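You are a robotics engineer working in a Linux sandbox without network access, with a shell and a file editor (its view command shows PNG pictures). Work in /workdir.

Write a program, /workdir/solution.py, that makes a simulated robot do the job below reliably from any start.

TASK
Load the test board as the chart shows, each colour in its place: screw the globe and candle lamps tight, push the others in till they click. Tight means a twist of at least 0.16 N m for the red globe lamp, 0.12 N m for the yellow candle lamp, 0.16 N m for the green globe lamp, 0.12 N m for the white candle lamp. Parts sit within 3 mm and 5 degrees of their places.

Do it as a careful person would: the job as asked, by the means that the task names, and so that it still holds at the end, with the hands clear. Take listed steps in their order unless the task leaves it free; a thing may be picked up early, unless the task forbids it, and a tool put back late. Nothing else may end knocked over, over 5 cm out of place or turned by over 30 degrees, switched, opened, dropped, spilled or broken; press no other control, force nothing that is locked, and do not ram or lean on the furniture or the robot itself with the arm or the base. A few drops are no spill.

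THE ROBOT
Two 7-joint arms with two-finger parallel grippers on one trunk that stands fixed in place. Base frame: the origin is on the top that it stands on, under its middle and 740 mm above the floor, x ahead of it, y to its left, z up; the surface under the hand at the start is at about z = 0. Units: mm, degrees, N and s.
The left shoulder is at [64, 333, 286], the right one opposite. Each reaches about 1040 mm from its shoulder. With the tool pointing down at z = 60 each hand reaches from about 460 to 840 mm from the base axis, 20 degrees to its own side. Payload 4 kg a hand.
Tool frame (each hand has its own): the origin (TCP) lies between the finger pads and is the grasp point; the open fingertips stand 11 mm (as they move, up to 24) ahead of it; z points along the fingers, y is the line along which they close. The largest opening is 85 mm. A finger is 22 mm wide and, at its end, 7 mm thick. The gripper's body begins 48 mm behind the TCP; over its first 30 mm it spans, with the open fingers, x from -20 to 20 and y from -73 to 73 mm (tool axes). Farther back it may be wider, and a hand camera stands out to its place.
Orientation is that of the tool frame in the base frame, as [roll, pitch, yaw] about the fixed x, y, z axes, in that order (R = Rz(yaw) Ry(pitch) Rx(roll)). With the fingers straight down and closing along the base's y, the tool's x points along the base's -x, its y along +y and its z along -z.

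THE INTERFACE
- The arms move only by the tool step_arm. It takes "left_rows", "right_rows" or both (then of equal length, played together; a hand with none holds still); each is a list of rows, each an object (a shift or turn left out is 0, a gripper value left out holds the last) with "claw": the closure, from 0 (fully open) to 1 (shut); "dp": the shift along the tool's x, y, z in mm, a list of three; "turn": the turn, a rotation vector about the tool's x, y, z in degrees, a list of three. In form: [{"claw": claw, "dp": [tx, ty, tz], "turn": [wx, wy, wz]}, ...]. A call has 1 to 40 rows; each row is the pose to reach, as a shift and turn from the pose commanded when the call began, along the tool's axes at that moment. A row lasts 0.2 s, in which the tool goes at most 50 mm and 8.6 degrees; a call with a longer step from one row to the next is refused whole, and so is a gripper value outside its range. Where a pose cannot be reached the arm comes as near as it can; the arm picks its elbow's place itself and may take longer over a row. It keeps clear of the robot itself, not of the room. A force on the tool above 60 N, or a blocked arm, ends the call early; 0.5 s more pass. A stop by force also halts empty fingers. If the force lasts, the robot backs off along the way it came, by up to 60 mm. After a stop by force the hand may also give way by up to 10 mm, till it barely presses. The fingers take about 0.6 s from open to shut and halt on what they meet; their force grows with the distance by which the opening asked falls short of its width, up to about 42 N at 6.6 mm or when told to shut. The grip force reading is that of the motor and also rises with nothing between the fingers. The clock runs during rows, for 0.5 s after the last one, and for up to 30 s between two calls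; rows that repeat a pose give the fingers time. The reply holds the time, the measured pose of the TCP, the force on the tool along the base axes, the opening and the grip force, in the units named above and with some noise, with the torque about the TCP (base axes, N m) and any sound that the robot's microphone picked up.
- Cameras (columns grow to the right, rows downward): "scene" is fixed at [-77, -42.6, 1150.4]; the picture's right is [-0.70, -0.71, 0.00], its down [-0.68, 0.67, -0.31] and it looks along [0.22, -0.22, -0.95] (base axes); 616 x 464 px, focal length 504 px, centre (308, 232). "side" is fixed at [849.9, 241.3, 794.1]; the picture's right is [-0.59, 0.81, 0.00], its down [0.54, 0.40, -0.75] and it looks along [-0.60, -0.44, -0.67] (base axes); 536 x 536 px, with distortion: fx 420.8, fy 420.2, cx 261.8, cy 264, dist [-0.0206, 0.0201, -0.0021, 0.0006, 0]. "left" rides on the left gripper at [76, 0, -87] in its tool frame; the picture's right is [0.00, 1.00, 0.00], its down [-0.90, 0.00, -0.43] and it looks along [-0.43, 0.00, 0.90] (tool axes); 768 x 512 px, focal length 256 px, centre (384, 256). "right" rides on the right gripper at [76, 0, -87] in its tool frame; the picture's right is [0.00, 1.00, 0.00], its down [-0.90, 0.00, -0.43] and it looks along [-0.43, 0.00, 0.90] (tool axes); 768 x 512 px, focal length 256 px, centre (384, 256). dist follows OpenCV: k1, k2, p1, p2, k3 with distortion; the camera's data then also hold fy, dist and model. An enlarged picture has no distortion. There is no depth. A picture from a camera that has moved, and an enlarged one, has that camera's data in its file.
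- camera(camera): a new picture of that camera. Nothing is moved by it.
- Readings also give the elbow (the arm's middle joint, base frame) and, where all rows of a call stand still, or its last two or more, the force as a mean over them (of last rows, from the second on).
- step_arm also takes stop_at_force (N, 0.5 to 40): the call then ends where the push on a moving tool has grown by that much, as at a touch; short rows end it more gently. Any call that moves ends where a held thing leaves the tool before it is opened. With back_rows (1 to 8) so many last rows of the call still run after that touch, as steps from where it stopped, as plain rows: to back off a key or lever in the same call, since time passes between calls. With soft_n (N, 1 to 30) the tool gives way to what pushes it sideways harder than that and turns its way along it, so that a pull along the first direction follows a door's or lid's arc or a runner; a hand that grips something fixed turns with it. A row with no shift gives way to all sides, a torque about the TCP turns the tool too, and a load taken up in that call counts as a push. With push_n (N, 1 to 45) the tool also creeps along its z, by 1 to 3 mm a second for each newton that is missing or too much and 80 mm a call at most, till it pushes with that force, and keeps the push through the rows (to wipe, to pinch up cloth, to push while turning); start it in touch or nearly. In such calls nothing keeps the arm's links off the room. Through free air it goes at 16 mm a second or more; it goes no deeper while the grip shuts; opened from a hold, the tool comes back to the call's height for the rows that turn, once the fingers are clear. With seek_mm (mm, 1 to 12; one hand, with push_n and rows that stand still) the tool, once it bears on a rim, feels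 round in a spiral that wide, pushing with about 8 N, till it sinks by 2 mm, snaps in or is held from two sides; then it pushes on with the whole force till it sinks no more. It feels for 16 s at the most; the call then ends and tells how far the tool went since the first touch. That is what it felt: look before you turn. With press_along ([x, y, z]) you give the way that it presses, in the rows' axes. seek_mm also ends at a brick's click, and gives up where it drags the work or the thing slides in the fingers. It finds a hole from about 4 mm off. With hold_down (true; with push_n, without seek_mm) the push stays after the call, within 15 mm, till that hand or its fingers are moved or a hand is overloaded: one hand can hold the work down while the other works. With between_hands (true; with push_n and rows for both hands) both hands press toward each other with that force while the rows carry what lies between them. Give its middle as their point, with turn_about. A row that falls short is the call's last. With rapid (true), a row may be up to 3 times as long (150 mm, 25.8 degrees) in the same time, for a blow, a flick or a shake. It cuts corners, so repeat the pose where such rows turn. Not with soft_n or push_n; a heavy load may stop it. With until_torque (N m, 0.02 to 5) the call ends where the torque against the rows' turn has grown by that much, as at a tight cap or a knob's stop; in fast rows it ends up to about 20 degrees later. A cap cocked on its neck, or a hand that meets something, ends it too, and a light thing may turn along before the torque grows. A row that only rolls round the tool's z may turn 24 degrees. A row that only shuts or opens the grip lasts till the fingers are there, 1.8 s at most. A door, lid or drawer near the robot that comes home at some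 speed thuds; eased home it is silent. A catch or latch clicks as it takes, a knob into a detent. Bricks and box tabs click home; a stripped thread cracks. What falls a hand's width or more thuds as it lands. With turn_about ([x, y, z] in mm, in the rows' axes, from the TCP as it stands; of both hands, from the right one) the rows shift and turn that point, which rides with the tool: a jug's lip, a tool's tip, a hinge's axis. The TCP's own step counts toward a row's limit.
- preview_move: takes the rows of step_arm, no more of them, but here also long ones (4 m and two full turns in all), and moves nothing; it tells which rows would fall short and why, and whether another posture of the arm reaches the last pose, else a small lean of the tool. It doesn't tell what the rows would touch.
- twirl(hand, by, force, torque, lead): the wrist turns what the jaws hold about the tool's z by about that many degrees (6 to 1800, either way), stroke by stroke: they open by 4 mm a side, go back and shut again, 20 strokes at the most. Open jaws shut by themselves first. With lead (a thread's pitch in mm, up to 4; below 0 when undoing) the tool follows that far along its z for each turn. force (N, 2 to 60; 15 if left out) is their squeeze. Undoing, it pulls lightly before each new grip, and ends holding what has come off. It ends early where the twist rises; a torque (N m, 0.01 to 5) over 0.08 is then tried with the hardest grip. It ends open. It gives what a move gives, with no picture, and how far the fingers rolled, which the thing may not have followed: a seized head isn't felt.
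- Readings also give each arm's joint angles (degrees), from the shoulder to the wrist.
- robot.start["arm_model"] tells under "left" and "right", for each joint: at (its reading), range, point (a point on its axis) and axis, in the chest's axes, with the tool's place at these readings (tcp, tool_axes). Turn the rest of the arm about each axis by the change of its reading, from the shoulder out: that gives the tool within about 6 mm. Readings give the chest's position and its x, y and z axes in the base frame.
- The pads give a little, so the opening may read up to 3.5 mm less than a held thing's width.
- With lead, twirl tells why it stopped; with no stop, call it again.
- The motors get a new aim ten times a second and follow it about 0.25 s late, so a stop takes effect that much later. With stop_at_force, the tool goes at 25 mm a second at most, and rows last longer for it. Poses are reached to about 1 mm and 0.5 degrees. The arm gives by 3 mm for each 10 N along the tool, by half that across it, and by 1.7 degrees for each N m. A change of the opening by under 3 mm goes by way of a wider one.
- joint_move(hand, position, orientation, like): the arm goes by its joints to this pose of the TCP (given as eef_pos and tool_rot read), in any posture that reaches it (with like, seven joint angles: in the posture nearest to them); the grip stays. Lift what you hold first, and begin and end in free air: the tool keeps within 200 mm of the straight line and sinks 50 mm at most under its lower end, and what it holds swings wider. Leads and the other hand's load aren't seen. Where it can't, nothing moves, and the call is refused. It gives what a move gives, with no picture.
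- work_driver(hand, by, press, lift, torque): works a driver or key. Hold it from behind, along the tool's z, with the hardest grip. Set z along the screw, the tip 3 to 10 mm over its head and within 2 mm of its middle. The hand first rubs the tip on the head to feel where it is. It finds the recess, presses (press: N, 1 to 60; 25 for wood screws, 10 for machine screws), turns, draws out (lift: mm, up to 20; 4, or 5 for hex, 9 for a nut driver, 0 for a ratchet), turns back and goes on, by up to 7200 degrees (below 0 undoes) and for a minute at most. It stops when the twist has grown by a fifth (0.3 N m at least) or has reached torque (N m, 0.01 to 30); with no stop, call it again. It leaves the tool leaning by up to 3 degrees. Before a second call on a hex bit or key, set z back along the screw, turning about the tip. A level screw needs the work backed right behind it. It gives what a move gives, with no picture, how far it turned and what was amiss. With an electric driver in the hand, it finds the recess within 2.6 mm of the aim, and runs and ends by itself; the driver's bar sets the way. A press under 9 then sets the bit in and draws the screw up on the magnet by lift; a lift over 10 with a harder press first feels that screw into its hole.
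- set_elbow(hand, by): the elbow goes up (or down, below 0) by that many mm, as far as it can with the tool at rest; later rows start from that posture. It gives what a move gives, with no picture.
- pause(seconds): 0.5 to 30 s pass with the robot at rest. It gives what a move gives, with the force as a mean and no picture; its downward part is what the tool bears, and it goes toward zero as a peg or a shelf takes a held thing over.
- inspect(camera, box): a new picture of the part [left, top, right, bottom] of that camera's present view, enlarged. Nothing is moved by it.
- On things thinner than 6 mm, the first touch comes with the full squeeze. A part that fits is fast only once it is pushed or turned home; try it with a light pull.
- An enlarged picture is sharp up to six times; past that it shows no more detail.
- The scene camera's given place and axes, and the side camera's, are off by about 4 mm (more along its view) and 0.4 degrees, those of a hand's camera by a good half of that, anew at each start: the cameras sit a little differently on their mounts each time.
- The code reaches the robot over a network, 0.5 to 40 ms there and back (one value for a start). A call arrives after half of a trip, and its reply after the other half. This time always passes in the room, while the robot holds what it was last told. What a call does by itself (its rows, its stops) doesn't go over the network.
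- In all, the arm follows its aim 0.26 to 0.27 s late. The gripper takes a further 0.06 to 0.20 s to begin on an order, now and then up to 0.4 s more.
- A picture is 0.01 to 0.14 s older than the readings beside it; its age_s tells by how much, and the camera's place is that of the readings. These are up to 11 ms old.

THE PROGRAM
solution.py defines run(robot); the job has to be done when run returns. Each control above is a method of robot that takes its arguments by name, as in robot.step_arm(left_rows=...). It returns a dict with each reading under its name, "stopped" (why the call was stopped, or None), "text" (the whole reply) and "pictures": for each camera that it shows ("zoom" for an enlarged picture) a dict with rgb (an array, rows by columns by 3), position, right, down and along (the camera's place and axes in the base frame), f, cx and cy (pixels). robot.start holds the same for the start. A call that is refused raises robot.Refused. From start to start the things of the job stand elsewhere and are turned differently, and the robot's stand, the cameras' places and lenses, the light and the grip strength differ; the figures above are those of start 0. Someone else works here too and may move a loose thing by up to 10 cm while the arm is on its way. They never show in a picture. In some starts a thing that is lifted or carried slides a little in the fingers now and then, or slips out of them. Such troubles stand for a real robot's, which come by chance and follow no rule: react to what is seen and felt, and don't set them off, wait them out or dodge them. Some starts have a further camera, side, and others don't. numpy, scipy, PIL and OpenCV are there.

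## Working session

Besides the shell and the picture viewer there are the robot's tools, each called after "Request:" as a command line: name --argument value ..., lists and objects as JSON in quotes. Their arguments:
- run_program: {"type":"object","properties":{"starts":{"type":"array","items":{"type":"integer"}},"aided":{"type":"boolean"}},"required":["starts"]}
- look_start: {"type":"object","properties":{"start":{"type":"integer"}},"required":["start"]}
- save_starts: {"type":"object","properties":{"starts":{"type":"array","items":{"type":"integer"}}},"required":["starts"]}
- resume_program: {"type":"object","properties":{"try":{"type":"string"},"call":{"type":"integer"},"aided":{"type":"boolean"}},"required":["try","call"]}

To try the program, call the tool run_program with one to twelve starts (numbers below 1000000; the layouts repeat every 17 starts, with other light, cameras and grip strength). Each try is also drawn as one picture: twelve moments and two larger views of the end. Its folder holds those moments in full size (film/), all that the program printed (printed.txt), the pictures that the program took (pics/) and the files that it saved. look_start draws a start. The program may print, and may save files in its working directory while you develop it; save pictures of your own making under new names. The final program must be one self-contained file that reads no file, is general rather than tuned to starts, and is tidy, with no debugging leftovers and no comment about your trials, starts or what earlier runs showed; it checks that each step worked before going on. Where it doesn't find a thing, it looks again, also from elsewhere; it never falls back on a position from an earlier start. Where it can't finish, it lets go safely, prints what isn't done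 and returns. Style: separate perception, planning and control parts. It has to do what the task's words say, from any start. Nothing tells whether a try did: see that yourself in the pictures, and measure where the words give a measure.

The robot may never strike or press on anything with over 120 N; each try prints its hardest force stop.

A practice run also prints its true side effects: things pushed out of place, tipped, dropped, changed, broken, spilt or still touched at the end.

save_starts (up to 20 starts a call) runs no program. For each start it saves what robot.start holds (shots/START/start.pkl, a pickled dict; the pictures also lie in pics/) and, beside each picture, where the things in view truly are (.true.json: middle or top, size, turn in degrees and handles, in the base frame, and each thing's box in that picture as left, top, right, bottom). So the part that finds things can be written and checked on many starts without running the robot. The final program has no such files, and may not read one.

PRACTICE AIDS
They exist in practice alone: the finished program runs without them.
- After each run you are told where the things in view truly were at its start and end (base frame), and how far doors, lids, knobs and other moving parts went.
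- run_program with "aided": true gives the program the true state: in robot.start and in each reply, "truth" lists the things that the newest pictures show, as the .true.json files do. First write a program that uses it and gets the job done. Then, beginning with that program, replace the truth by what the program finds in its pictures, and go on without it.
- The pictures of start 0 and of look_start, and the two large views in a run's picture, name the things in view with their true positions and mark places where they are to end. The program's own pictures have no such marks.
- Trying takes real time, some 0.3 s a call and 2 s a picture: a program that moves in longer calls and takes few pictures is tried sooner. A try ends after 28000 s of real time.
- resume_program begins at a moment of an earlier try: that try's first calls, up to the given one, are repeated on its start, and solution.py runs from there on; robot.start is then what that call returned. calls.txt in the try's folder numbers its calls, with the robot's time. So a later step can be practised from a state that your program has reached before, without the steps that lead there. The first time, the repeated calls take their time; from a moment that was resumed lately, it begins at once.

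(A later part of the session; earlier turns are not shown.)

```bash
cd /workdir; cat src/22_search.py src/24_fit.py src/26_lamps.py
```

```text
# ======================================================================================
# Perception: finding things
# ======================================================================================

class Pattern:
    """Points on and around a thing, each with a table of how well the labels suit it."""

    def __init__(self, groups):
        self.points = np.vstack([points for points, _, _ in groups])
        self.tables = np.vstack([np.tile(table * share / len(points), (len(points), 1)) for points, table, share in groups])
        self.tables /= sum(share for _, _, share in groups)

    def score(self, views, poses, images=None):
        """How well the views agree with the thing in each pose: about 1 if well, 0 or less if not."""
        scores, rows = [], np.arange(len(self.points))
        for some in np.array_split(np.asarray(poses), len(poses) * len(rows) // 200000 + 1):
            points, total, count = place(some, self.points), 0.0, 0.3
            for view, image in zip(views, images or [None] * len(views)):
                labels = view.lookup(view.project(points), image)
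                total, count = total + self.tables[rows, labels], count + (labels > 0)
            scores.append((total / count).sum(-1))
        return np.concatenate(scores)


def climb(score, start, spread, pivot=(0, 0, 0), rounds=6):
    """Random search for the best pose near a start. The spread is (x, y, z, turns about them). Returns (score, pose)."""
    random, best = np.random.default_rng(0), start
    for scale in 0.7 ** np.arange(rounds):
        steps = random.normal(size=(120, 6)) * spread * scale
        steps = np.vstack([steps, -steps])
        centre = place(best, pivot)
        scores = score(nudged(best, steps, centre))
        best = nudged(best, steps[np.argsort(scores)[-15:]].mean(0, keepdims=True), centre)[0]
    return score(best[None])[0], best


def nudged(T, steps, centre):
    """A pose shifted and turned about a centre by each of some steps."""
    turns = Rotation.from_rotvec(steps[:, 3:], degrees=True).as_matrix()
    poses = np.tile(T, (len(steps), 1, 1))
    poses[:, :3, :3] = turns @ T[:3, :3]
    poses[:, :3, 3] = turns @ (T[:3, 3] - centre) + centre + steps[:, :3]
    return poses


def distinct(points, scores, apart, count):
    """Indices of the best-scoring points that lie apart from each other."""
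    scores, picked = np.array(scores, float), []
    while len(picked) < count and scores.max(initial=-np.inf) > -np.inf:
        picked.append(scores.argmax())
        scores[norm(points - points[picked[-1]]) < apart] = -np.inf
    return picked


def rectangle(half, z, step=25.0, centre=(0, 0)):
    """Points round a level rectangle."""
    xs, ys = (spaced(-h, h, step) for h in half)
    rim = np.vstack([grid(xs, ys[[0, -1]]), grid(xs[[0, -1]], ys[1:-1])]) + centre
    return np.column_stack([rim, np.full(len(rim), z)])


def socket_rim(number, inset=0.0, count=32):
    """Points round the top edge of a socket in the board's frame, with the outward direction at each."""
    kind, x, y = SOCKETS[number]
    if kind.lead:
        around = np.radians(np.arange(count) * 360 / count)
        outward = rim = np.column_stack([np.cos(around), np.sin(around)])
    else:
        outward = np.repeat([(1, 0), (0, 1), (-1, 0), (0, -1)], count // 4, axis=0)
        rim = outward + outward[:, ::-1] * np.tile(np.linspace(-0.75, 0.75, count // 4), 4)[:, None]
    points = rim * np.subtract(kind.socket_half, inset) + (x, y)
    return np.column_stack([points, np.full(count, kind.socket_top)]), np.column_stack([outward, np.zeros(count)])


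PALE = weights(-0.5, grey=1, white=1, black=0.5, mat=-1)
MAT = weights(0, grey=-0.5, white=-0.5, mat=1)
WHITE, NOT_WHITE = weights(-0.3, white=1, mat=-1), weights(0, grey=1, black=1, white=-1, mat=-1)
SOCKET_TOPS = [(np.vstack([socket_rim(i, 3, 8)[0] for i in range(len(SOCKETS))]), WHITE, 1)]
BOARD = Pattern(SOCKET_TOPS + [(rectangle(np.subtract(BOARD_HALF, 6), BOARD_TOP, 40), NOT_WHITE, 0.7),
                               (grid([0], np.arange(-160, 161, 40), [BOARD_TOP]), NOT_WHITE, 0.3),
                               (rectangle(np.add(BOARD_HALF, 12), 10, 40), MAT, 1)])
CHART = Pattern([(place(SHEET, rectangle((141, 203), 0, 40, (156, 0))), weights(-0.5, white=1, grey=0.3, mat=-1), 1),
                 (place(SHEET, np.array([(x, y, 0) for x, y in CHART_CELLS])), weights(1, white=0, grey=0, mat=-1), 1),
                 (place(SHEET, grid([-10], np.arange(-200, 201, 40), [5])), MAT, 0.5),
                 (place(SHEET, grid(np.arange(15, 100, 20), (-220, 220), [0])), MAT, 0.5)])
CRATE = Pattern([(rectangle(np.subtract(CRATE_HALF, 8), CRATE_TOP), weights(-1, red=1), 1),
                 (rectangle(np.subtract(CRATE_HALF, 20), 5, 40), weights(-1, red=1), 0.5),
                 (rectangle(np.add(CRATE_HALF, 14), CRATE_TOP), weights(0.6, red=-1), 0.5)])
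CARRIER = Pattern([(rectangle(np.subtract(CARRIER_HALF, 6), CARRIER_TOP), PALE, 1),
                   (rectangle(np.add(CARRIER_HALF, 7), CARRIER_TOP / 2), MAT, 1),
                   (np.array([(x, y, 10) for x, y, _ in CARRIER_HOLDERS]), weights(0, black=1), 0.2)])


def find_upright(pattern, views, xs, ys, yaws, least, count=1):
    """The poses of things that stand flat on the bench, searched on a grid of places and headings."""
    centres = grid(xs, ys, [0])
    poses = np.tile([turn(UP * yaw) for yaw in yaws], (len(centres), 1, 1))
    poses[:, :3, 3] = np.repeat(centres, len(yaws), axis=0)
    seeds = poses[distinct(poses[:, :3, 3], pattern.score(views, poses), 60, count + 3)]
    fits = [climb(lambda some: pattern.score(views, some), T, (10, 10, 0, 0, 0, 5)) for T in seeds]
    best = distinct(np.array([T[:3, 3] for _, T in fits]), [score for score, _ in fits], 120, count)
    return [fits[i][1] for i in best if fits[i][0] > least]


def find_fixtures(world, views):
    """Looks for the board, the chart and the crate where they are not yet known."""
    if world.board is None:
        world.board = next(iter(find_upright(BOARD, views, range(180, 440, 20), range(-500, 501, 20),
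                                             range(-30, 31, 10), 0.35)), None)
    if world.board is None:
        return
    y = int(world.board[1, 3])
    if world.chart is None:
        world.chart = next(iter(find_upright(CHART, views, range(480, 680, 20), range(y - 500, y + 500, 20),
                                             range(-30, 31, 10), 0.35)), None)
    if world.crate is None:
        world.crate = next(iter(find_upright(CRATE, views, range(400, 700, 30), range(y - 600, y + 600, 30),
                                             range(-90, 90, 22), 0.35)), None)


def find_carriers(world, views):
    y = int(world.board[1, 3])
    ys = [v for v in range(y - 560, y + 561, 25) if abs(v - y) > BOARD_HALF[1]]
    found = find_upright(CARRIER, views, range(120, 500, 25), ys, range(-90, 90, 20), 0.4, count=2)
    both_ways = [np.array([T, T @ turn(UP * 180)]) for T in found]
    world.carriers = [poses[CARRIER.score(views, poses).argmax()] for poses in both_ways]


def read_chart(world, views):
    """Gives each lamp the socket at whose place the chart draws its colour. Returns whether all are clear."""
    patch = grid((-4, 0, 4), (-4, 0, 4), [0])
    sheet = (world.chart @ SHEET)[None]
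    facing = [view for view in views if angle_between(view.eye - sheet[0, :3, 3], sheet[0, :3, 2]) < 72]
    for kind in KINDS if facing else ():
        lamps = [lamp for lamp in world.lamps if lamp.kind is kind]
        orders = list(itertools.permutations(i for i, socket in enumerate(SOCKETS) if socket[0] is kind))
        scores = [Pattern([(patch + (*CHART_CELLS[i], 0), weights(0, **{lamp.colour: 1}), 1)
                           for lamp, i in zip(lamps, order)]).score(facing, sheet)[0] for order in orders]
        if np.ptp(scores) > 0.2:
            for lamp, number in zip(lamps, orders[np.argmax(scores)]):
                lamp.socket = number
    return all(lamp.socket is not None for lamp in world.lamps)


NEUTRALS = {"white": dict(white=1, grey=0.6, black=-0.2), "black": dict(white=-0.3, grey=0.5, black=1),
            "metal": dict(white=0.5, grey=0.5, black=0.5, mat=-0.6), "mirror": dict(white=0.4, grey=0.4, black=0.4, mat=-0.1)}


@functools.lru_cache(maxsize=None)
def suits(finish, colour):
    """How well each label suits a piece of a lamp. Glossy lamps blend their colour with that of the mat."""
    if finish == "own" and colour in HUES:
        low, high = sorted((HUES[colour][0], MAT_HUE))
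        table = {name: 0.3 for name, hues in HUES.items() if low < hues[0] < high and colour != "pink"}
        table.update({"white": 0.1, "grey": 0, "known": -0.5, colour: 1})
    else:
        table = {colour: 0.1, "known": -0.1, **NEUTRALS[colour if finish == "own" else finish]}
    return weights(-0.2, **{"mat": -1, **table, **({TWIN[colour]: -0.6} if finish == "own" else {})})


def mark_known(view, world):
    """The labels of a view, with those that the bench's fixtures account for changed to known or hidden."""
    labels = view.labels.copy()
    neutral = np.isin(labels, [LABEL[name] for name in ("grey", "white", "black")])

    def covers(T, solids, grow=4.0):
        corners = [place(T, solid.corners()) for solid in solids] if T is not None else []
        return view.stencil(corners, min(grow / view.pixel_size(corners[0][0]), 20)) if corners else False

    rays = grid(*map(np.arange, labels.shape))[:, ::-1] - view.centre
    rays = np.column_stack([rays, np.full(len(rays), view.focal)]) @ view.pose[:3, :3].T
    x, y = (view.eye[:2] + rays[:, :2] * view.eye[2] / np.maximum(-rays[:, 2:], 1e-6)).T.reshape(2, *labels.shape)
    known = (x < BENCH_X[0] + 8) | (x > BENCH_X[1] - 8) | (np.abs(y - world.board[1, 3]) > BENCH_HALF_WIDTH - 8)
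    known |= covers(world.board, BOARD_SOLIDS) & (labels != LABEL["white"])
    for carrier in world.carriers:
        known |= covers(carrier, CARRIER_SOLIDS) & (labels == LABEL["grey"])
    labels[neutral & (known | covers(world.board, SOCKET_SOLIDS, 2.0))] = LABEL["known"]
    hidden = covers(world.crate, CRATE_SOLIDS, 8.0) & (neutral | (labels == LABEL["red"]))
    hidden |= covers(np.eye(4), POST_SOLIDS + world.columns) & (neutral | (labels == LABEL["blue"]))
    hidden |= covers(world.chart, CHART_SOLIDS) & (labels != LABEL["mat"])
    return labels * ~hidden


# ======================================================================================
# Perception: measuring by edges
# ======================================================================================

MOUNT_SHIFT, MOUNT_TURN = 2.0, 0.3      # about how far a camera sits off its given pose
DOUBTFUL, LIKELY, SURE, CERTAIN = 0.22, 0.4, 0.65, 0.95     # merits of a lamp's pose
POOR_FIT, FAIR_FIT = 0.16, 0.26                 # share of an outline that lies on edges
ABSENT = -0.3                                   # how well a view suits a lamp that is not there
CLEAR_PLUG = 4.5                                # by how much the best turn of a plug outdoes the others


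@dataclass(eq=False)
class Edges:
    """Points of a model's outline in one view, and where along their normals the picture has its edges."""
    view: View
    points: np.ndarray
    normals: np.ndarray
    found: np.ndarray       # pixels
    strength: np.ndarray    # 0 where no edge was found, up to 1
    pixel_size: float

    def misses(self, T):
        """How far the outline of the model in a pose lies from the edges, in mm."""
        return ((self.view.project(place(T, self.points)) - self.found) * self.normals).sum(-1) * self.pixel_size

    def agreement(self, T):
        """For each point, from 0 to 1: whether the outline of the model in a pose lies on an edge."""
        return self.strength * np.exp(-(self.misses(T) / (0.5 + 0.5 * self.pixel_size)) ** 2)

    def residuals(self, T):
        misses = self.misses(T) / (0.2 + 0.35 * self.pixel_size)
        return 0.4 * self.strength * misses / (1 + 0.25 * misses ** 2) ** 0.25


def find_edges(view, T, points, normals, reach, rate):
    """Searches across an outline, up to a reach in mm. rate(step in tone, label inside, label outside) is 0 to 1."""
    pixel_size = view.pixel_size(place(T, points.mean(0)))
    pace = float(np.clip(0.15 / pixel_size, 0.5, 1.5))
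    half = int(max(reach / pixel_size, 1.5) / pace) + 4
    offsets = np.arange(-half, half + 1) * pace
    pixels = view.project(place(T, points))
    lines = pixels[:, None] + offsets[:, None] * normals[:, None]
    aside = normals[:, None, ::-1] * (1, -1) * pace * 1.5
    tones = sum(view.tones(lines + k * aside) for k in (-1, 0, 1)) / 3
    steps = -4.0 * ndimage.gaussian_filter1d(tones, 1.6, axis=1, order=1, mode="nearest")
    size = norm(steps)
    peaks = (size >= np.roll(size, 1, 1)) & (size > np.roll(size, -1, 1)) & (np.abs(offsets) <= (half - 3) * pace)
    apart = max(2.0, 4 * pace) * normals[:, None]
    ratings = peaks * rate(steps, view.lookup(lines - apart), view.lookup(lines + apart))
    best = (ratings * np.exp(-0.7 * (offsets / offsets[-4]) ** 2)).argmax(1).clip(1, 2 * half - 1)
    rows = np.arange(len(points))
    before, at, after = (size[rows, best + k] for k in (-1, 0, 1))
    shift = offsets[best] + pace * np.clip(0.5 * (before - after) / np.minimum(before - 2 * at + after, -1e-9), -1, 1)
    return Edges(view, points, normals, pixels + shift[:, None] * normals, ratings[rows, best], pixel_size)


def in_sight(view, points, obstacles, margin=2.0):
    """Whether points lie in the picture with nothing in front of them."""
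    pixels = view.project(points)
    around = pixels[:, None] + (3 + margin / view.pixel_size(points.mean(0))) * grid((-1, 1), (-1, 1))
    seen = (view.lookup(around) > 0).all(1)
    if seen.any():
        seen[seen] = ~obstacles.hides(view.eye, points[seen] + 2.5 * unit(view.eye - points[seen]))
    return seen


def face_edges(view, T, points, outward, reach, ground=None):
    """The edges of a pale face in the x-y plane of a pose, near points of its outline. A label may be
    given for the ground against which it stands."""
    pixels = view.project(place(T, points))
    normals = unit(view.project(place(T, points + np.cross(UP, outward))) - pixels)[:, ::-1] * (1, -1)
    normals *= np.sign((normals * (view.project(place(T, points + outward)) - pixels)).sum(1, keepdims=True))

    def rate(step, inside, outside):
        return np.tanh(np.maximum(step[..., 0] - 0.02, 0) / 0.12) * (ground is None or outside == ground)

    return find_edges(view, T, points, normals, reach, rate)


def socket_edges(view, board, obstacles, reach):
    """The far edges and the sides of the sockets' tops; in steep views their near edges too."""
    points, outward = (np.vstack(parts) for parts in zip(*map(socket_rim, range(len(SOCKETS)))))
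    sight = unit(points - place(inverse(board), view.eye))
    seen = in_sight(view, place(board, points), obstacles) & (sight[:, 2] < -0.6)
    if seen.sum() < 40:
        return None
    edges = face_edges(view, board, points[seen], outward[seen], reach)
    wall = np.maximum(-(sight * outward)[seen].sum(1), 0) * 20 / edges.pixel_size
    edges.strength *= np.where((wall > 0.5) & (wall < 6), 0.2, 1.0)
    return edges


def calibrate(world, views):
    """Fits the board's pose, and how each camera sits on its mount, to the edges of the sockets."""
    cameras = list({view.optics: None for view in views})
    start, obstacles = world.board, Obstacles(world.solids(board=False))
    tops = Pattern(SOCKET_TOPS)

    def apply(values):
        for optics, v in zip(cameras, values[3:].reshape(-1, 6)):
            optics.correction = pose(v[:3] * MOUNT_SHIFT) @ turn(v[3:] * MOUNT_TURN)
        return start @ flat_pose(*values[:3])

    values = np.r_[np.zeros(3), np.ravel([np.r_[c.correction[:3, 3] / MOUNT_SHIFT, turn_vector(c.correction) / MOUNT_TURN]
                                          for c in cameras])]
    boards = [climb(lambda some: tops.score([view], some), start, (4, 4, 0, 0, 0, 0.3), rounds=5)[1] for view in views]
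    for reach in (3.0, 2.0, 1.2, 1.0):
        edges = [e for view, board in zip(views, boards) if (e := socket_edges(view, board, obstacles, reach))]

        def residuals(v):
            board = apply(v)
            return np.concatenate([v[:3] / 50, v[3:]] + [e.residuals(board) for e in edges])

        values = least_squares(residuals, values, max_nfev=10).x
        boards = [apply(values)] * len(views)
    world.board = boards[0]


def measure_chart(world, views):
    """Fits the chart's pose to the lower edge and the sides of its sheet."""
    parts = [(grid([SHEET_X[0]], np.arange(-200, 201, 10), [0]), -X_AXIS)]
    parts += [(grid(np.arange(15, 130, 8), [side * SHEET_HALF_WIDTH], [0]), side * Y_AXIS) for side in (1, -1)]
    points = np.vstack([some for some, _ in parts])
    outward = np.vstack([np.tile(way, (len(some), 1)) for some, way in parts])
    obstacles = Obstacles(world.columns)
    for reach in (14.0, 7.0, 3.0):
        sheet = world.chart @ SHEET
        facing = [view for view in views if place(inverse(sheet), view.eye)[2] > 30]
        edges = [face_edges(view, sheet, points[seen], outward[seen], reach, LABEL["mat"]) for view in facing
                 if (seen := in_sight(view, place(sheet, points), obstacles)).sum() > 10]

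        def residuals(v):
            return np.concatenate([v / 3] + [e.residuals(world.chart @ flat_pose(*v) @ SHEET) for e in edges])

        world.chart = world.chart @ flat_pose(*least_squares(residuals, np.zeros(3), max_nfev=15).x)


def lamp_edges(view, lamp, T, obstacles, reach):
    """The edges along the outline of a lamp and between its pieces of different finish."""
    hulls = []
    for piece in lamp.kind.pieces:
        pixels = view.project(place(T, piece.corners))
        order = cv2.convexHull(pixels.astype(np.float32), returnPoints=False)[:, 0]
        order = np.append(order, order[0])
        sides = np.diff(pixels[order], axis=0)
        hulls.append((piece, order, pixels[order], norm(sides), unit(sides)[:, ::-1] * (1, -1)))
    pixel_size, eye_height = view.pixel_size(place(T, lamp.kind.heart)), place(inverse(T), view.eye)[2]
    found = []
    for piece, order, pixels, lengths, normals in hulls:
        ends = np.r_[0, np.cumsum(lengths)]
        along = np.arange(0, ends[-1], max(1.5 / pixel_size, 2.0))
        points = np.column_stack([np.interp(along, ends, c) for c in piece.corners[order].T])
        outward = normals[np.searchsorted(ends, along, "right") - 1]
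        beyond = view.project(place(T, points)) + outward * 0.4 / pixel_size
        shown = np.ones(len(points), bool)
        for other, _, rim, _, rim_normals in hulls:
            low, high = other.corners[:, 2].min(), other.corners[:, 2].max()
            in_front = eye_height > low if low > piece.corners[0, 2] else eye_height < high
            if other is not piece and (in_front or other.finish == piece.finish):
                shown &= (beyond @ rim_normals.T - (rim[:-1] * rim_normals).sum(1)).max(1) > 0
        table = suits(piece.finish, lamp.colour)
        found.append((points[shown], outward[shown], np.tile(table, (shown.sum(), 1))))
    points, normals, tables = (np.vstack(parts) for parts in zip(*found))
    seen = in_sight(view, place(T, points), obstacles, 0.5)
    if seen.sum() < 12:
        return None
    rows, tables = np.arange(seen.sum())[:, None], tables[seen]

    def rate(step, inside, outside):
        plausible = np.clip(0.6 + 0.55 * tables[rows, inside], 0, 1) * np.where(tables[rows, outside] == 1, 0.45, 1)
        return np.tanh(np.maximum(norm(step) - 0.025, 0) / 0.1) * plausible * (outside > 0) * (inside > 0)

    return find_edges(view, T, points[seen], normals[seen], reach, rate)


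def fit_lamp(lamp, views, start, obstacles, spread, reaches=(6, 4, 2.5, 1.5, 1), axes=np.eye(3)):
    """Fits a lamp's outline to its edges. The spread tells how far the start may be off, along and about
    some axes, at the lamp's heart. Returns (share of the outline that lies on an edge, pose)."""
    centre, values, edges = place(start, lamp.kind.heart), np.zeros(6), []

    def moved(v):
        return pose(axes @ (v * spread)[:3]) @ turn(axes @ (v * spread)[3:], centre) @ start

    for reach in reaches:
        edges = [e for view in views if (e := lamp_edges(view, lamp, moved(values), obstacles, reach))]
        if not edges:
            return 0.0, start

        def residuals(v):
            T = moved(v)
            return np.concatenate([v] + [e.residuals(T) for e in edges])

        values = least_squares(residuals, values, max_nfev=6).x
    T = moved(values)
    return np.concatenate([e.agreement(T) for e in edges]).mean(), T


def visible_labels(lamp, T, view, obstacles):
    """(finish, label) at points on the side of a lamp that faces a camera; none if half of it is out of sight."""
    points, normals, finishes = lamp.kind.surface
    points = place(T, points)
    facing = (normals @ T[:3, :3].T * unit(view.eye - points)).sum(1) > 0.35
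    seen = facing & in_sight(view, points, obstacles, 0.5)
    return list(zip(finishes[seen], view.lookup(view.project(points[seen])))) if seen.sum() > 0.5 * facing.sum() else []


def colour_lead(lamp, T, views, obstacles):
    """How much better views suit a lamp's own colour than its twin's: from about -1.5 to 1.5."""
    lead = suits("own", lamp.colour) - suits("own", TWIN[lamp.colour])
    votes = [lead[label] for view in views for finish, label in visible_labels(lamp, T, view, obstacles) if finish == "own"]
    return sum(votes) / (len(votes) + 5)


def obstacles_around(world, lamp):
    return Obstacles(world.solids(without=[lamp]) + world.columns)


class LampSearch:
    """Finds the pose of a lamp in some views: coarsely by their labels, then finely by their edges."""

    def __init__(self, world, lamp, views):
        self.world, self.lamp, self.kind, self.images = world, lamp, lamp.kind, {}
        others = [place(other.pose, piece.corners) for other in world.lamps
                  if other is not lamp and other.pose is not None for piece in other.kind.pieces]
        for view in views:
            if view.marked is None:
                view.marked = mark_known(view, world)
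            self.images[view] = view.marked * ((view.marked == LABEL["mat"]) | ~view.stencil(others, 2.0))
        self.obstacles = obstacles_around(world, lamp)
        self.tables = np.array([suits(finish, lamp.colour) for finish in self.kind.surface[2]])

    def best_views(self, point, count=6):
        views = [view for view, image in self.images.items() if view.lookup(view.project(point[None]), image)[0]]
        return sorted(views, key=lambda view: view.pixel_size(point))[:count]

    def match(self, poses, views):
        """The lamp's area in the pictures, weighted by how well the labels suit it."""
        points, normals, _ = self.kind.surface
        points, total, count = place(poses, points), 0.0, 1.0
        for view in views:
            labels = view.lookup(view.project(points), self.images[view])
            towards = np.einsum("nij,ni->nj", poses[:, :3, :3], unit(view.eye - points[:, 0]))
            total += 4 * (self.tables[np.arange(len(normals)), labels] * np.maximum(towards @ normals.T, 0)).mean(1)
            count += (labels > 0).mean(1)
        return total / count - 0.05 * np.maximum(-points[..., 2].min(1), 0)

    def seeds(self, centre, reach):
        """Points at which several views show the lamp's colour."""
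        if centre is None:
            xs, ys = spaced(*BENCH_X, 7), self.world.board[1, 3] + spaced(-BENCH_HALF_WIDTH, BENCH_HALF_WIDTH, 7)
        else:
            xs, ys = (c + spaced(-reach, reach, 5) for c in centre[:2])
        zs = np.arange(9, 90, 13)
        cells = grid(xs, ys, zs)
        table = np.maximum(suits("own", self.lamp.colour), -0.4)
        labels = np.array([view.lookup(view.project(cells), image) for view, image in self.images.items()])
        votes = table[labels].sum(0) / ((labels > 0).sum(0) + 1.5)
        around = ndimage.gaussian_filter(votes.reshape(len(xs), len(ys), len(zs)), (1.5, 1.5, 0.7)).ravel()
        cells, votes = cells[votes > 0.12], (votes + 0.5 * around)[votes > 0.12]
        return cells[distinct(cells, votes, 15, 6 if self.lamp.colour in HUES else 30)]

    def guesses(self, seeds):
        """Yields likely poses with the lamp's heart near a seed: in its socket, standing, lying flat and leaning."""
        seat = raised(self.world.seat(self.lamp), 3)
        if norm(seeds - place(seat, self.kind.heart)).min() < 30:
            yield seat
        yield from self.best_poses(seeds, grid(range(0, 360, 24), [0], [0]), 3, resting=True)
        yield from self.best_poses(seeds, grid(range(0, 360, 12), [self.kind.lying_tilt], [90]), 3, resting=True)
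        rolls = (0, 90) if self.kind is TUBE else (0,)
        yield from self.best_poses(seeds, grid(range(0, 360, 24), (35, 60, 80, 100, 125), rolls), 5, resting=False)

    def best_poses(self, seeds, angles, count, resting):
        """The few best among the poses with some (yaw, tilt, roll) at each seed, resting on the bench or above it."""
        turns = Rotation.from_euler("ZYZ", angles, degrees=True).as_matrix()
        poses = np.tile(np.eye(4), (len(seeds), len(turns), 1, 1))
        poses[..., :3, :3], poses[..., :3, 3] = turns, seeds[:, None] - turns @ self.kind.heart
        lowest = place(poses, self.kind.surface[0])[..., 2].min(-1)
        poses[..., 2, 3] -= lowest - 1 if resting else np.minimum(lowest, 0)
        scores = np.concatenate([self.match(some, self.best_views(seed) or self.images)
                                 for seed, some in zip(seeds, poses)])
        poses = poses.reshape(-1, 4, 4)
        ends = np.hstack([poses[:, :3, 3], place(poses, UP * self.kind.length)])
        return poses[distinct(ends, scores, 0.5 * self.kind.length, count)]

    def refine(self, guess):
        """Returns (merit, pose) for the best pose near a guess. The merit of a true pose is about 1."""
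        views, leans = self.best_views(place(guess, self.kind.heart)), guess[2, 2] < 0.99
        if len(views) < 2:
            return 0.0, guess
        T = climb(lambda poses: self.match(poses, views), guess, (4, 4, 3, 10 * leans, 10 * leans, 12),
                  self.kind.heart, rounds=4)[1]
        fit, T = fit_lamp(self.lamp, views, T, self.obstacles, (5, 5, 5, 15 * leans, 15 * leans, 15))
        points = place(T, self.kind.surface[0])
        gap = min(self.obstacles.distance(points).min(), points[:, 2].min())
        gap *= norm(T[:3, 3] - self.world.seat(self.lamp)[:3, 3]) > 12
        unlikely = 0.03 * max(-4 - gap, gap - 5, 0) + 0.06 * leans + 0.3 / len(views)
        unlikely += np.clip(0.1 - colour_lead(self.lamp, T, views, self.obstacles), 0, 0.8)
        return fit + 0.7 * self.match(T[None], views)[0] - unlikely, straightened(T, self.kind.heart)

    def find(self, centre=None, reach=130.0):
        """Returns (merit, pose) for the best pose anywhere on the bench, or near a point."""
        best, seeds = (0.0, None), self.seeds(centre, reach)
        known = [] if self.lamp.pose is None else [self.lamp.pose]
        for guess in itertools.chain(known, self.guesses(seeds) if len(seeds) else []):
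            best = max(best, self.refine(guess), key=first)
            if best[0] > CERTAIN:
                break
        return best
```

```bash
cd /workdir; cat src/28_measure.py src/40_head.py src/41_arm.py src/42_route.py src/44_looks.py
```

```text
def well_seen(view, points):
    """Whether a view shows points clearly, from near enough and from above."""
    around = view.project(points)[:, None] + 15 / view.pixel_size(points.mean(0)) * grid((-1, 1), (-1, 1))
    steep = angle_between(view.eye - points, UP) < 58
    return (view.lookup(around) > 0).all(1) & steep & (place(inverse(view.pose), points)[:, 2] < 600)


def presence(world, lamp, view):
    """How well a view shows a lamp where it is thought to be: about 1 if it is there, below 0 if not,
    and 0 if that place is out of sight."""
    labels = visible_labels(lamp, lamp.pose, view, obstacles_around(world, lamp))
    return np.mean([suits(finish, lamp.colour)[label] for finish, label in labels] or [0.0])


def measure_lamp(world, lamp, views):
    """Refines the pose of a lamp on the bench from close views. Returns (quality of the fit, pose).
    The quality is no better than what the newest view shows."""
    obstacles, leans = obstacles_around(world, lamp), 12.0 * (not stands(lamp.pose))
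    roll = 0.0 if lamp.kind.lead or lamp.kind.plug_top else 15.0
    quality, T = fit_lamp(lamp, views, lamp.pose, obstacles, (4, 4, 3, leans, leans, roll), axes=lamp.pose[:3, :3])
    newest = lamp_edges(views[-1], lamp, T, obstacles, 1.0)
    return min(quality, 1.5 * newest.agreement(T).mean()) if newest else quality, straightened(T, lamp.kind.heart)


def plug_points(lamp):
    points = lamp.kind.surface[0]
    return place(lamp.pose, points[(points[:, 2] > 3) & (points[:, 2] < lamp.kind.plug_top)][:12])


def off_edge(T, eyes):
    """By how many degrees cameras miss seeing the plug of a lamp in a pose edge-on."""
    return wrap(heading(place(inverse(T), eyes)), 180)


def find_plug(lamp, T, views, obstacles):
    """Turns a round lamp about its axis until its plug fits the views. Returns (how clear that is, pose)."""
    def score(S):
        edges = [e for view in views if (e := lamp_edges(view, lamp, S, obstacles, 0.8))]
        return sum((e.agreement(S) - 0.3)[e.points[:, 2] < lamp.kind.plug_top].sum() for e in edges)

    yaws = np.arange(0, 180, 7.5)
    scores = ndimage.gaussian_filter1d([score(T @ turn(UP * yaw)) for yaw in yaws], 0.7, mode="wrap")
    best = yaws[scores.argmax()]
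    clearness = scores.max() - scores[np.abs(wrap(yaws - best, 180)) > 25].max()
    return clearness, fit_plug(lamp, T @ turn(UP * best), views, obstacles)


def fit_plug(lamp, T, views, obstacles):
    """Fits the turn of a round lamp to the edges of its base. Each view may see the lamp shifted a little,
    and those that see the plug edge-on count most."""
    def poses(v):
        return [pose(0.7 * shift) @ T @ turn(UP * 10 * v[0]) for shift in v[1:].reshape(-1, 3)]

    values = np.zeros(1 + 3 * len(views))
    shares = [0.3 + 0.7 * np.cos(np.radians(off_edge(T, view.eye))) ** 2 for view in views]
    for reach in (1.0, 1.0, 0.8, 0.6):
        edges = [lamp_edges(view, lamp, S, obstacles, reach) for view, S in zip(views, poses(values))]

        def residuals(v):
            return np.concatenate([v] + [share * e.residuals(S)[e.points[:, 2] < lamp.kind.plug_top + 14]
                                         for e, S, share in zip(edges, poses(v), shares) if e])

        values = least_squares(residuals, values, max_nfev=8).x
    return T @ turn(UP * 10 * values[0])


def measure_held(world, lamp, view, held):
    """Refines the pose of a held lamp in the tool's frame. Returns (quality of the fit, pose).
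    The lamp is taken to have slid or swung between the pads only if the view clearly says so."""
    obstacles, T, axes = Obstacles(world.solids(without=[lamp])), view.tool @ held, view.tool[:3, :3]
    ways = [(0.05, UP)] + [(0.09, axes[:, 2])] * bool(axes[2, 2] > -0.95)
    starts = [(doubt, pose(way * slide) @ T) for doubt, way in ways for slide in (-12, -9, -6, -3, 3, 6, 9, 12)]
    starts += [(0.12, turn(axes[:, 1] * angle, view.tool[:3, 3]) @ T) for angle in (-14, -9, -4, 4, 9, 14)]
    fits = []
    for doubt, start in [(0.0, T)] + starts:
        spread, reaches = ((0.7, 0.3, 1, 0.5, 1, 0.7), (2, 1)) if doubt else ((0.5, 0.3, 0.5, 0.5, 0.7, 0.7), (1.5, 1, 1))
        quality, S = fit_lamp(lamp, [view], start, obstacles, spread, reaches, axes)
        edges = lamp_edges(view, lamp, S, obstacles, 1.0)
        fits.append((len(edges.points) if edges else 0, doubt, quality, S))
    most = max(map(first, fits)) + 30
    _, _, quality, S = max(fits, key=lambda fit: (fit[2] - POOR_FIT) * fit[0] / most - 0.8 * fit[1])
    return quality, inverse(view.tool) @ S


def stands_there(world, lamp, view):
    """Whether a view shows a lamp in its socket upright and as deep as it is thought to be."""
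    obstacles = obstacles_around(world, lamp)
    there, _ = fit_lamp(lamp, [view], lamp.pose, obstacles, (0.5, 0.5, 0.7, 0.7, 0.7, 3), (1.5, 1, 1))
    quality, T = fit_lamp(lamp, [view], lamp.pose, obstacles, (0.5, 0.5, 6, 1.5, 1.5, 3))
    if there > max(0.85 * quality, POOR_FIT):
        return True
    return quality > POOR_FIT and norm(T[:3, 3] - lamp.pose[:3, 3]) < 4.5 and angle_between(T[:3, 2], UP) < 4


# ======================================================================================
# Planning
# ======================================================================================

ROW_SHIFT, ROW_TURN = 45.0, 8.0     # the most that the tool moves in one row
SURVEY_HEIGHT, SWING_HEIGHT = 340.0, 400.0
PARKING_RADIUS, PARKING_HEIGHT = 250.0, 460.0     # of an idle hand, from its arm's foot
LOOK_HEIGHTS = (160.0, 240.0, SURVEY_HEIGHT)
LEANS = (0, *(sign * a for a in (12, 24, 36, 45, 54, 63, 76, 90, 110) for sign in (1, -1)))     # of the tool on a lamp
LIFT, HOVER = 20.0, 40.0            # how far a lamp is above its first and its last place when it is carried
EASY, AWKWARD = 2.0, 6.5            # costs of a transfer
ROBOT_MARGIN = 9.0                  # that the robot keeps between a hand and its own parts
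RELEASE_GAP = 12.0                  # by which the jaws open to let go


class ArmModel:
    """The kinematics of one arm. It predicts the postures that the arm takes along a path."""

    def __init__(self, start, side):
        model = start["arm_model"][side]
        chest = pose(start["chest position"], np.transpose(start["chest axes"]))
        self.zero, self.limits = np.array(model["at"]), np.array(model["range"])
        self.points = place(chest, model["point"])
        self.axes = unit(np.array(model["axis"]) @ chest[:3, :3].T)
        self.tool = chest @ pose(model["tcp"], np.transpose(model["tool_axes"]))
        self.foot = self.points[0] * (1, 1, 0)
        self.shoulder = self.foot + UP * self.points[1, 2]
        self.upper, self.fore, self.last = norm(np.diff([*self.points[1::2], self.tool[:3, 3]], axis=0))
        self.column = cylinder(48, (0, self.shoulder[2]), *self.foot[:2])
        self.own_space = cylinder(100, (self.shoulder[2] - 60, 700), *self.foot[:2])     # where its upper arm is

    def forward(self, joints):
        """The tool's pose, and a point on each joint's axis with its direction."""
        turns = Rotation.from_rotvec(self.axes * np.radians(joints - self.zero)[:, None]).as_matrix()
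        points, axes, R, shift = np.empty((7, 3)), np.empty((7, 3)), np.eye(3), np.zeros(3)
        for i in range(7):
            points[i], axes[i] = R @ self.points[i] + shift, R @ self.axes[i]
            R = R @ turns[i]
            shift = points[i] - R @ self.points[i]
        return pose(shift, R) @ self.tool, points, axes

    def follow(self, joints, path):
        """Joint angles at the end of a path and (shoulder, elbow, wrist) along it, or None if it fails."""
        joints, bones = np.array(joints, float), []
        low, high = self.limits.T + np.array([[2.0], [-2.0]])
        low, high = np.minimum(low, joints), np.maximum(high, joints)
        tool, points, axes = self.forward(joints)
        for goal in path:
            before = joints
            for attempt in range(5):
                error = np.r_[(goal[:3, 3] - tool[:3, 3]) / 1000,
                              cv2.Rodrigues(goal[:3, :3] @ tool[:3, :3].T)[0].ravel()]
                if norm(error[:3]) < 0.001 and norm(error[3:]) < 0.005:
                    break
                free = np.ones(7)
                free[[0, 2, 4]] = ((joints > low) & (joints < high))[[0, 2, 4]] | (attempt == 0)
                J = np.r_[np.cross(axes, tool[:3, 3] - points).T / 1000, axes.T] * free
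                step = np.degrees(J.T @ np.linalg.solve(J @ J.T + 1e-6 * np.eye(6), error))
                joints = joints + step
                joints[[0, 2, 4]] = np.clip(joints, low, high)[[0, 2, 4]]
                tool, points, axes = self.forward(joints)
            else:
                return None
            if (joints < low).any() or (joints > high).any() or np.abs(joints - before).max() > 45:
                return None
            bones.append(points[1::2])
        return joints, np.array(bones)

    def strain(self, tools):
        """How near tool poses take the arm to its limits with the elbow up: 0 is easy, from 1 on it fails."""
        along = tools[..., :3, 2]
        reach = tools[..., :3, 3] - self.last * along - self.shoulder
        length, line = norm(reach), unit(reach)
        part = (self.upper ** 2 - self.fore ** 2 + length ** 2) / (2 * length)
        height = np.sqrt(np.maximum(self.upper ** 2 - part ** 2, 0))
        elbow = line * part[..., None] + unit(UP - line * line[..., 2:]) * height[..., None]
        bend = angle_between(reach - elbow, along)
        return np.max([(290 - length) / 38, (length - 670) / 55, (bend - 95) / 20, (22 - bend) / 30,
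                       (np.abs(self.roll(tools)) - 110) / 62, 0 * length], axis=0)

    def roll(self, tools):
        """The tool's roll from the easiest one, in which its camera faces away from the arm's foot."""
        along, camera = tools[..., :3, 2], tools[..., :3, 0]
        level = camera - (along - UP) * (camera[..., 2] / (along[..., 2] - 1))[..., None]
        return wrap(heading(tools[..., :3, 3] - self.last * along - self.foot) - heading(level))

    def upright(self, position, roll=0.0):
        """The tool pose at a position with the fingers straight down."""
        return pose(position) @ turn(UP * (heading(position - self.foot) - roll)) @ turn(X_AXIS * 180)

    def posture(self, tool):
        """Joint angles with the elbow up for an easy tool pose."""
        ahead = np.array([0, 10, 0, 90, 0, 80, 0.0])
        return self.follow(ahead, sweep(self.forward(ahead)[0], tool, pivot=self.foot))[0]

    def viewpoints(self):
        """Easy tool poses above the bench from which to look."""
        places = [self.foot + place(turn(UP * bearing), (radius, 0, height)) for bearing in range(-100, 101, 10)
                  for radius in range(260, 680, 45) for height in LOOK_HEIGHTS]
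        tools = np.array([self.upright(position, roll) for position in places for roll in range(-120, 121, 30)])
        return tools[(self.strain(tools) < 0.5) & (tools[:, 0, 3] > 60)]

    def elbow_drop(self, joints):
        """How far the elbow is swung from its highest place, in degrees."""
        shoulder, elbow, wrist = self.forward(joints)[1][1::2]
        line = unit(wrist - shoulder)
        return angle_between(np.cross(line, elbow - shoulder), np.cross(line, UP))

    def solids(self, joints):
        """The arm above its column, with the hand."""
        tool, points, _ = self.forward(joints)
        chain = [*points[1::2], place(tool, (0, 0, -95))]
        return ([rod(a, b, r) for a, b, r in zip(chain, chain[1:], (58, 52, 46))]
                + [box((-22, 22), (-75, 75), (-100, 24)).moved(tool), box((0, 96), (-47, 47), (-180, -76)).moved(tool)])


def sweep(a, b, extra_turns=0, pivot=None, shift=ROW_SHIFT, angle=ROW_TURN):
    """Tool poses from a (left out) to b: straight, or on an arc round a pivot."""
    lean = swing(a[:3, 2], b[:3, 2])
    twist = turn_vector(inverse(turn(lean) @ a) @ b)[2] + 360 * extra_turns
    if pivot is None:
        def position(s):
            return a[:3, 3] + s * (b[:3, 3] - a[:3, 3])
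    else:
        p, q = a[:3, 3] - pivot, b[:3, 3] - pivot

        def position(s):
            radius, height, bearing = np.dot((1 - s, s), [(norm(v[:2]), v[2], heading(v)) for v in (p, q)])
            return pivot + place(turn(UP * bearing), (radius, 0, height))
    speed = 8 * norm(np.diff([position(s) for s in np.linspace(0, 1, 9)], axis=0)).max()
    count = int(np.ceil(max(speed / shift, np.hypot(norm(lean), twist) / angle, 1)))
    return [pose(position(s), (turn(lean * s) @ a @ turn(UP * twist * s))[:3, :3])
            for s in np.arange(1, count + 1) / count]


@dataclass(eq=False)
class ArmState:
    tool: np.ndarray
    joints: np.ndarray
    opening: float


class Router:
    """Finds paths that an arm can follow clear of the things, of the robot's post and of the other arm.
    approves(path) is a second opinion on a path that starts from the arm's present state."""

    def __init__(self, world, model, other_arm, without=(), socket=None, approves=lambda path: True):
        self.model, self.approves = model, approves
        things = world.solids(without, socket) + world.surroundings()
        robot = list(other_arm) + world.columns
        self.for_links = Obstacles(things + [solid for solid in robot if solid is not model.column])
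        self.for_hand = Obstacles(things + [solid.grown(ROBOT_MARGIN) for solid in robot] + [model.own_space])

    def with_solids(self, solids):
        router = copy.copy(self)
        router.for_hand = Obstacles(self.for_hand.solids + solids)
        return router

    def clearance(self, tools, opening, load=None, limit=15.0):
        """The least distance from any obstacle of the hand, with the points of its load, at these poses."""
        points = hand_points(round(opening))
        if load is not None:
            points = np.vstack([points, load])
        return self.for_hand.distance(place(np.asarray(tools), points), limit).min()

    def follow(self, joints, path):
        """The joint angles at the end of a path, or None if the arm can't follow it with its links clear."""
        result = self.model.follow(joints, path)
        if result is None:
            return None
        joints, bones = result
        shares = np.linspace(0, 1, 9)[:, None, None, None]
        links = bones[:, :2] + shares * (bones[:, 1:] - bones[:, :2])
        return joints if self.for_links.distance(links, 75.0).min() > 70 else None

    def routes(self, state, goal, load=None, margins=(12.0, 5.0)):
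        """Yields paths that go up or down to some level, cross there and go on to a goal, as (poses, last joint
        angles). Between two high poses they may cross directly."""
        start = state.tool
        low, high = sorted((start[2, 3], goal[2, 3]))
        high = min(high, SURVEY_HEIGHT)
        levels = [high + rise for rise in (0, 25, 50, 80, 120, 170, 230, 300) if high + rise < 450]
        levels += list(spaced(low, high, 70)[-2::-1]) if high > low + 50 else []
        corners = [(start, goal)] * int(low > LOOK_HEIGHTS[0] - 10)
        corners += [(raised(start, z - start[2, 3]), raised(goal, z - goal[2, 3])) for z in levels]
        for margin, (a, b) in itertools.product(margins, corners):
            if self.clearance([a, b], state.opening, load) < margin:
                continue
            for turns, pivot in itertools.product(self.turn_choices(a, b), (None, self.model.foot)):
                crossing = sweep(a, b, turns, pivot)
                if self.model.strain(np.array(crossing)).max() > 1.3:
                    continue
                if self.clearance(sweep(a, b, turns, pivot, 20, 12), state.opening, load) < margin:
                    continue
                path = sweep(start, a) + [a] if abs(a[2, 3] - start[2, 3]) > 1 else []
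                path += crossing + ([b] + sweep(b, goal) if abs(b[2, 3] - goal[2, 3]) > 1 else [])
                joints = self.follow(state.joints, path)
                if joints is not None:
                    yield path, joints

    def route(self, state, goal, load=None):
        return next(self.routes(state, goal, load), None)

    def way_to(self, state, goal, load=None):
        """A path from the arm's present state to a goal, an approved one if possible; or None."""
        routes = itertools.islice(self.routes(state, goal, load, (12.0, 5.0, 2.0)), 6)
        paths, others = itertools.tee(path for path, _ in routes)
        return next(filter(self.approves, paths), None) or next(others, None)

    @staticmethod
    def turn_choices(a, b):
        """The short way round, then the long way round."""
        twist = turn_vector(inverse(turn(swing(a[:3, 2], b[:3, 2])) @ a) @ b)[2]
        return 0, -1 if twist > 0 else 1

    def first_reachable(self, state, goals, count=12):
        """The path to the first of some goals that is clear and has a route, or None."""
        clear = (goal for goal in goals if self.clearance([goal], state.opening, limit=25.0) > 20)
        routes = (self.route(state, goal) for goal in itertools.islice(clear, count))
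        return next((route[0] for route in routes if route and self.approves(route[0])), None)

    def effort(self, state, tools):
        """About how many seconds it takes to get to each of some tool poses."""
        shift = tools[:, :3, 3] - state.tool[:3, 3]
        roll = np.abs(self.model.roll(tools) - self.model.roll(state.tool))
        return np.maximum(norm(shift[:, :2]) / 200, roll / 40) + np.abs(shift[:, 2]) / 200


@functools.lru_cache(maxsize=None)
def free_field():
    """For each pixel of a hand camera, how many pixels away the picture's rim or the open fingers are."""
    picture = dict(f=HAND_FOCAL, cx=HAND_PICTURE[0] / 2, cy=HAND_PICTURE[1] / 2, rgb=np.zeros((*HAND_PICTURE[::-1], 3)))
    free = ~View(picture, Optics(HAND_CAMERA), opening=FULL_OPENING).covered
    return ndimage.distance_transform_edt(np.pad(free[1:-1, 1:-1], 1))


def foresee(tools, points):
    """For each tool pose and each point: the room around it in the hand camera's picture (mm), and its depth."""
    cameras = tools @ HAND_CAMERA
    local = (points - cameras[:, None, :3, 3]) @ cameras[:, :3, :3]
    depth = np.maximum(local[..., 2], 1.0)
    pixels = np.clip(HAND_FOCAL * local[..., :2] / depth[..., None] + HAND_PICTURE / 2, 0, HAND_PICTURE - 1).astype(int)
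    return free_field()[pixels[..., 1], pixels[..., 0]] * depth / HAND_FOCAL, depth


def zoom_frame(tool, points, margin):
    """The part of a hand camera's picture that shows some points with a margin: [left, top, right, bottom]."""
    local = place(inverse(tool @ HAND_CAMERA), points)
    scale = HAND_FOCAL / np.maximum(local[:, 2:], 20.0)
    pixels = local[:, :2] * scale + HAND_PICTURE / 2
    low, high = (pixels - margin * scale).min(0), (pixels + margin * scale).max(0)
    size = np.round(HAND_PICTURE * np.clip(((high - low) / HAND_PICTURE).max(), 1 / 6, 1))
    corner = np.round(np.clip((low + high - size) / 2, 0, HAND_PICTURE - size))
    return [int(value) for value in (*corner, *(corner + size))]


def plan_overview(router, state, cells, need, visited):
    """A path to the viewpoint that best shows the cells still in need of a look, or None."""
    tools = router.model.viewpoints
    tools = tools[tools[:, 2, 3] == SURVEY_HEIGHT]
    room, depth = foresee(tools, cells)
    steep = angle_between((tools @ HAND_CAMERA)[:, None, :3, 3] - cells, UP) < 55
    gain = ((room > 25) & (depth < 560) & steep) @ need
    for tool in visited:
        gain *= np.clip(norm(tools[:, :3, 3] - tool[:3, 3]) / 150, 0.2, 1)
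    order = np.argsort(-gain / (6 + router.effort(state, tools)))
    return router.first_reachable(state, tools[order[gain[order] > 0.06 * len(cells)]])


def from_other_sides(views, centre):
    """A wish for a look: across the lines along which earlier views saw a point."""
    def cost(cameras):
        eyes = cameras[:, :3, 3]
        return sum(2.5 * np.cos(np.radians(heading(eyes - centre) - heading(view.eye - centre))) ** 2
                   + 4 * (norm(eyes - view.eye) < 60) for view in views)
    return cost


def turned_otherwise(views):
    """A wish for a look: with the camera turned away from how it was in earlier views."""
    return lambda cameras: sum(4 * np.maximum(cameras[:, :3, 0] @ view.pose[:3, 0], 0)
                               + 4 * (norm(cameras[:, :3, 3] - view.eye) < 60) for view in views)


def edge_on(T):
    """A wish for a look: at the narrow side of the plug of a lamp in a pose."""
    return lambda cameras: np.minimum((off_edge(T, cameras[:, :3, 3]) / 10) ** 2, 8)


def plan_look(router, state, points, slant, wish, blockers, details):
    """A path to a viewpoint that shows some points from close by at about a slant from above, or None.
    Some details should not be hidden, and wish(poses of the camera) gives a further cost."""
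    tools = router.model.viewpoints
    cameras = tools @ HAND_CAMERA
    sight = cameras[:, :3, 3] - points.mean(0)
    cost = 0.25 * router.effort(state, tools) + norm(sight) / 160 + ((angle_between(sight, UP) - slant) / 12) ** 2
    cost += wish(cameras)
    cost[foresee(tools, points)[0].min(1) < 20] = np.inf
    best = [i for i in np.argsort(cost)[:300] if cost[i] < np.inf]
    if not best:
        return None
    hidden = blockers.hides(cameras[best, None, :3, 3], details).mean(1)
    return router.first_reachable(state, tools[best][np.argsort(cost[best] + 7 * hidden)])


def plan_parking(world, model):
    """The state in which an idle arm is least in the way: drawn up, and turned outward as far as there is room."""
    room = Obstacles(world.surroundings())
    for bearing in np.sign(model.foot[1]) * np.arange(60, -11, -10) * (world.board is not None):
        tool = model.upright(model.foot + place(turn(UP * bearing), (PARKING_RADIUS, 0, PARKING_HEIGHT)))
        if room.distance(place(tool, hand_points(round(FULL_OPENING)))).min() > 25:
            break
    return ArmState(tool, model.posture(tool), FULL_OPENING)


def stopovers(model):
    """Easy states high in front of an arm, by way of which it may change its posture."""
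    for radius, bearing in ((400, -10), (330, -40), (480, -30)):
        offset = place(turn(UP * bearing * np.sign(model.foot[1])), (radius, 0, PARKING_HEIGHT))
        tool = model.upright(model.foot + offset)
        yield ArmState(tool, model.posture(tool), FULL_OPENING)
```

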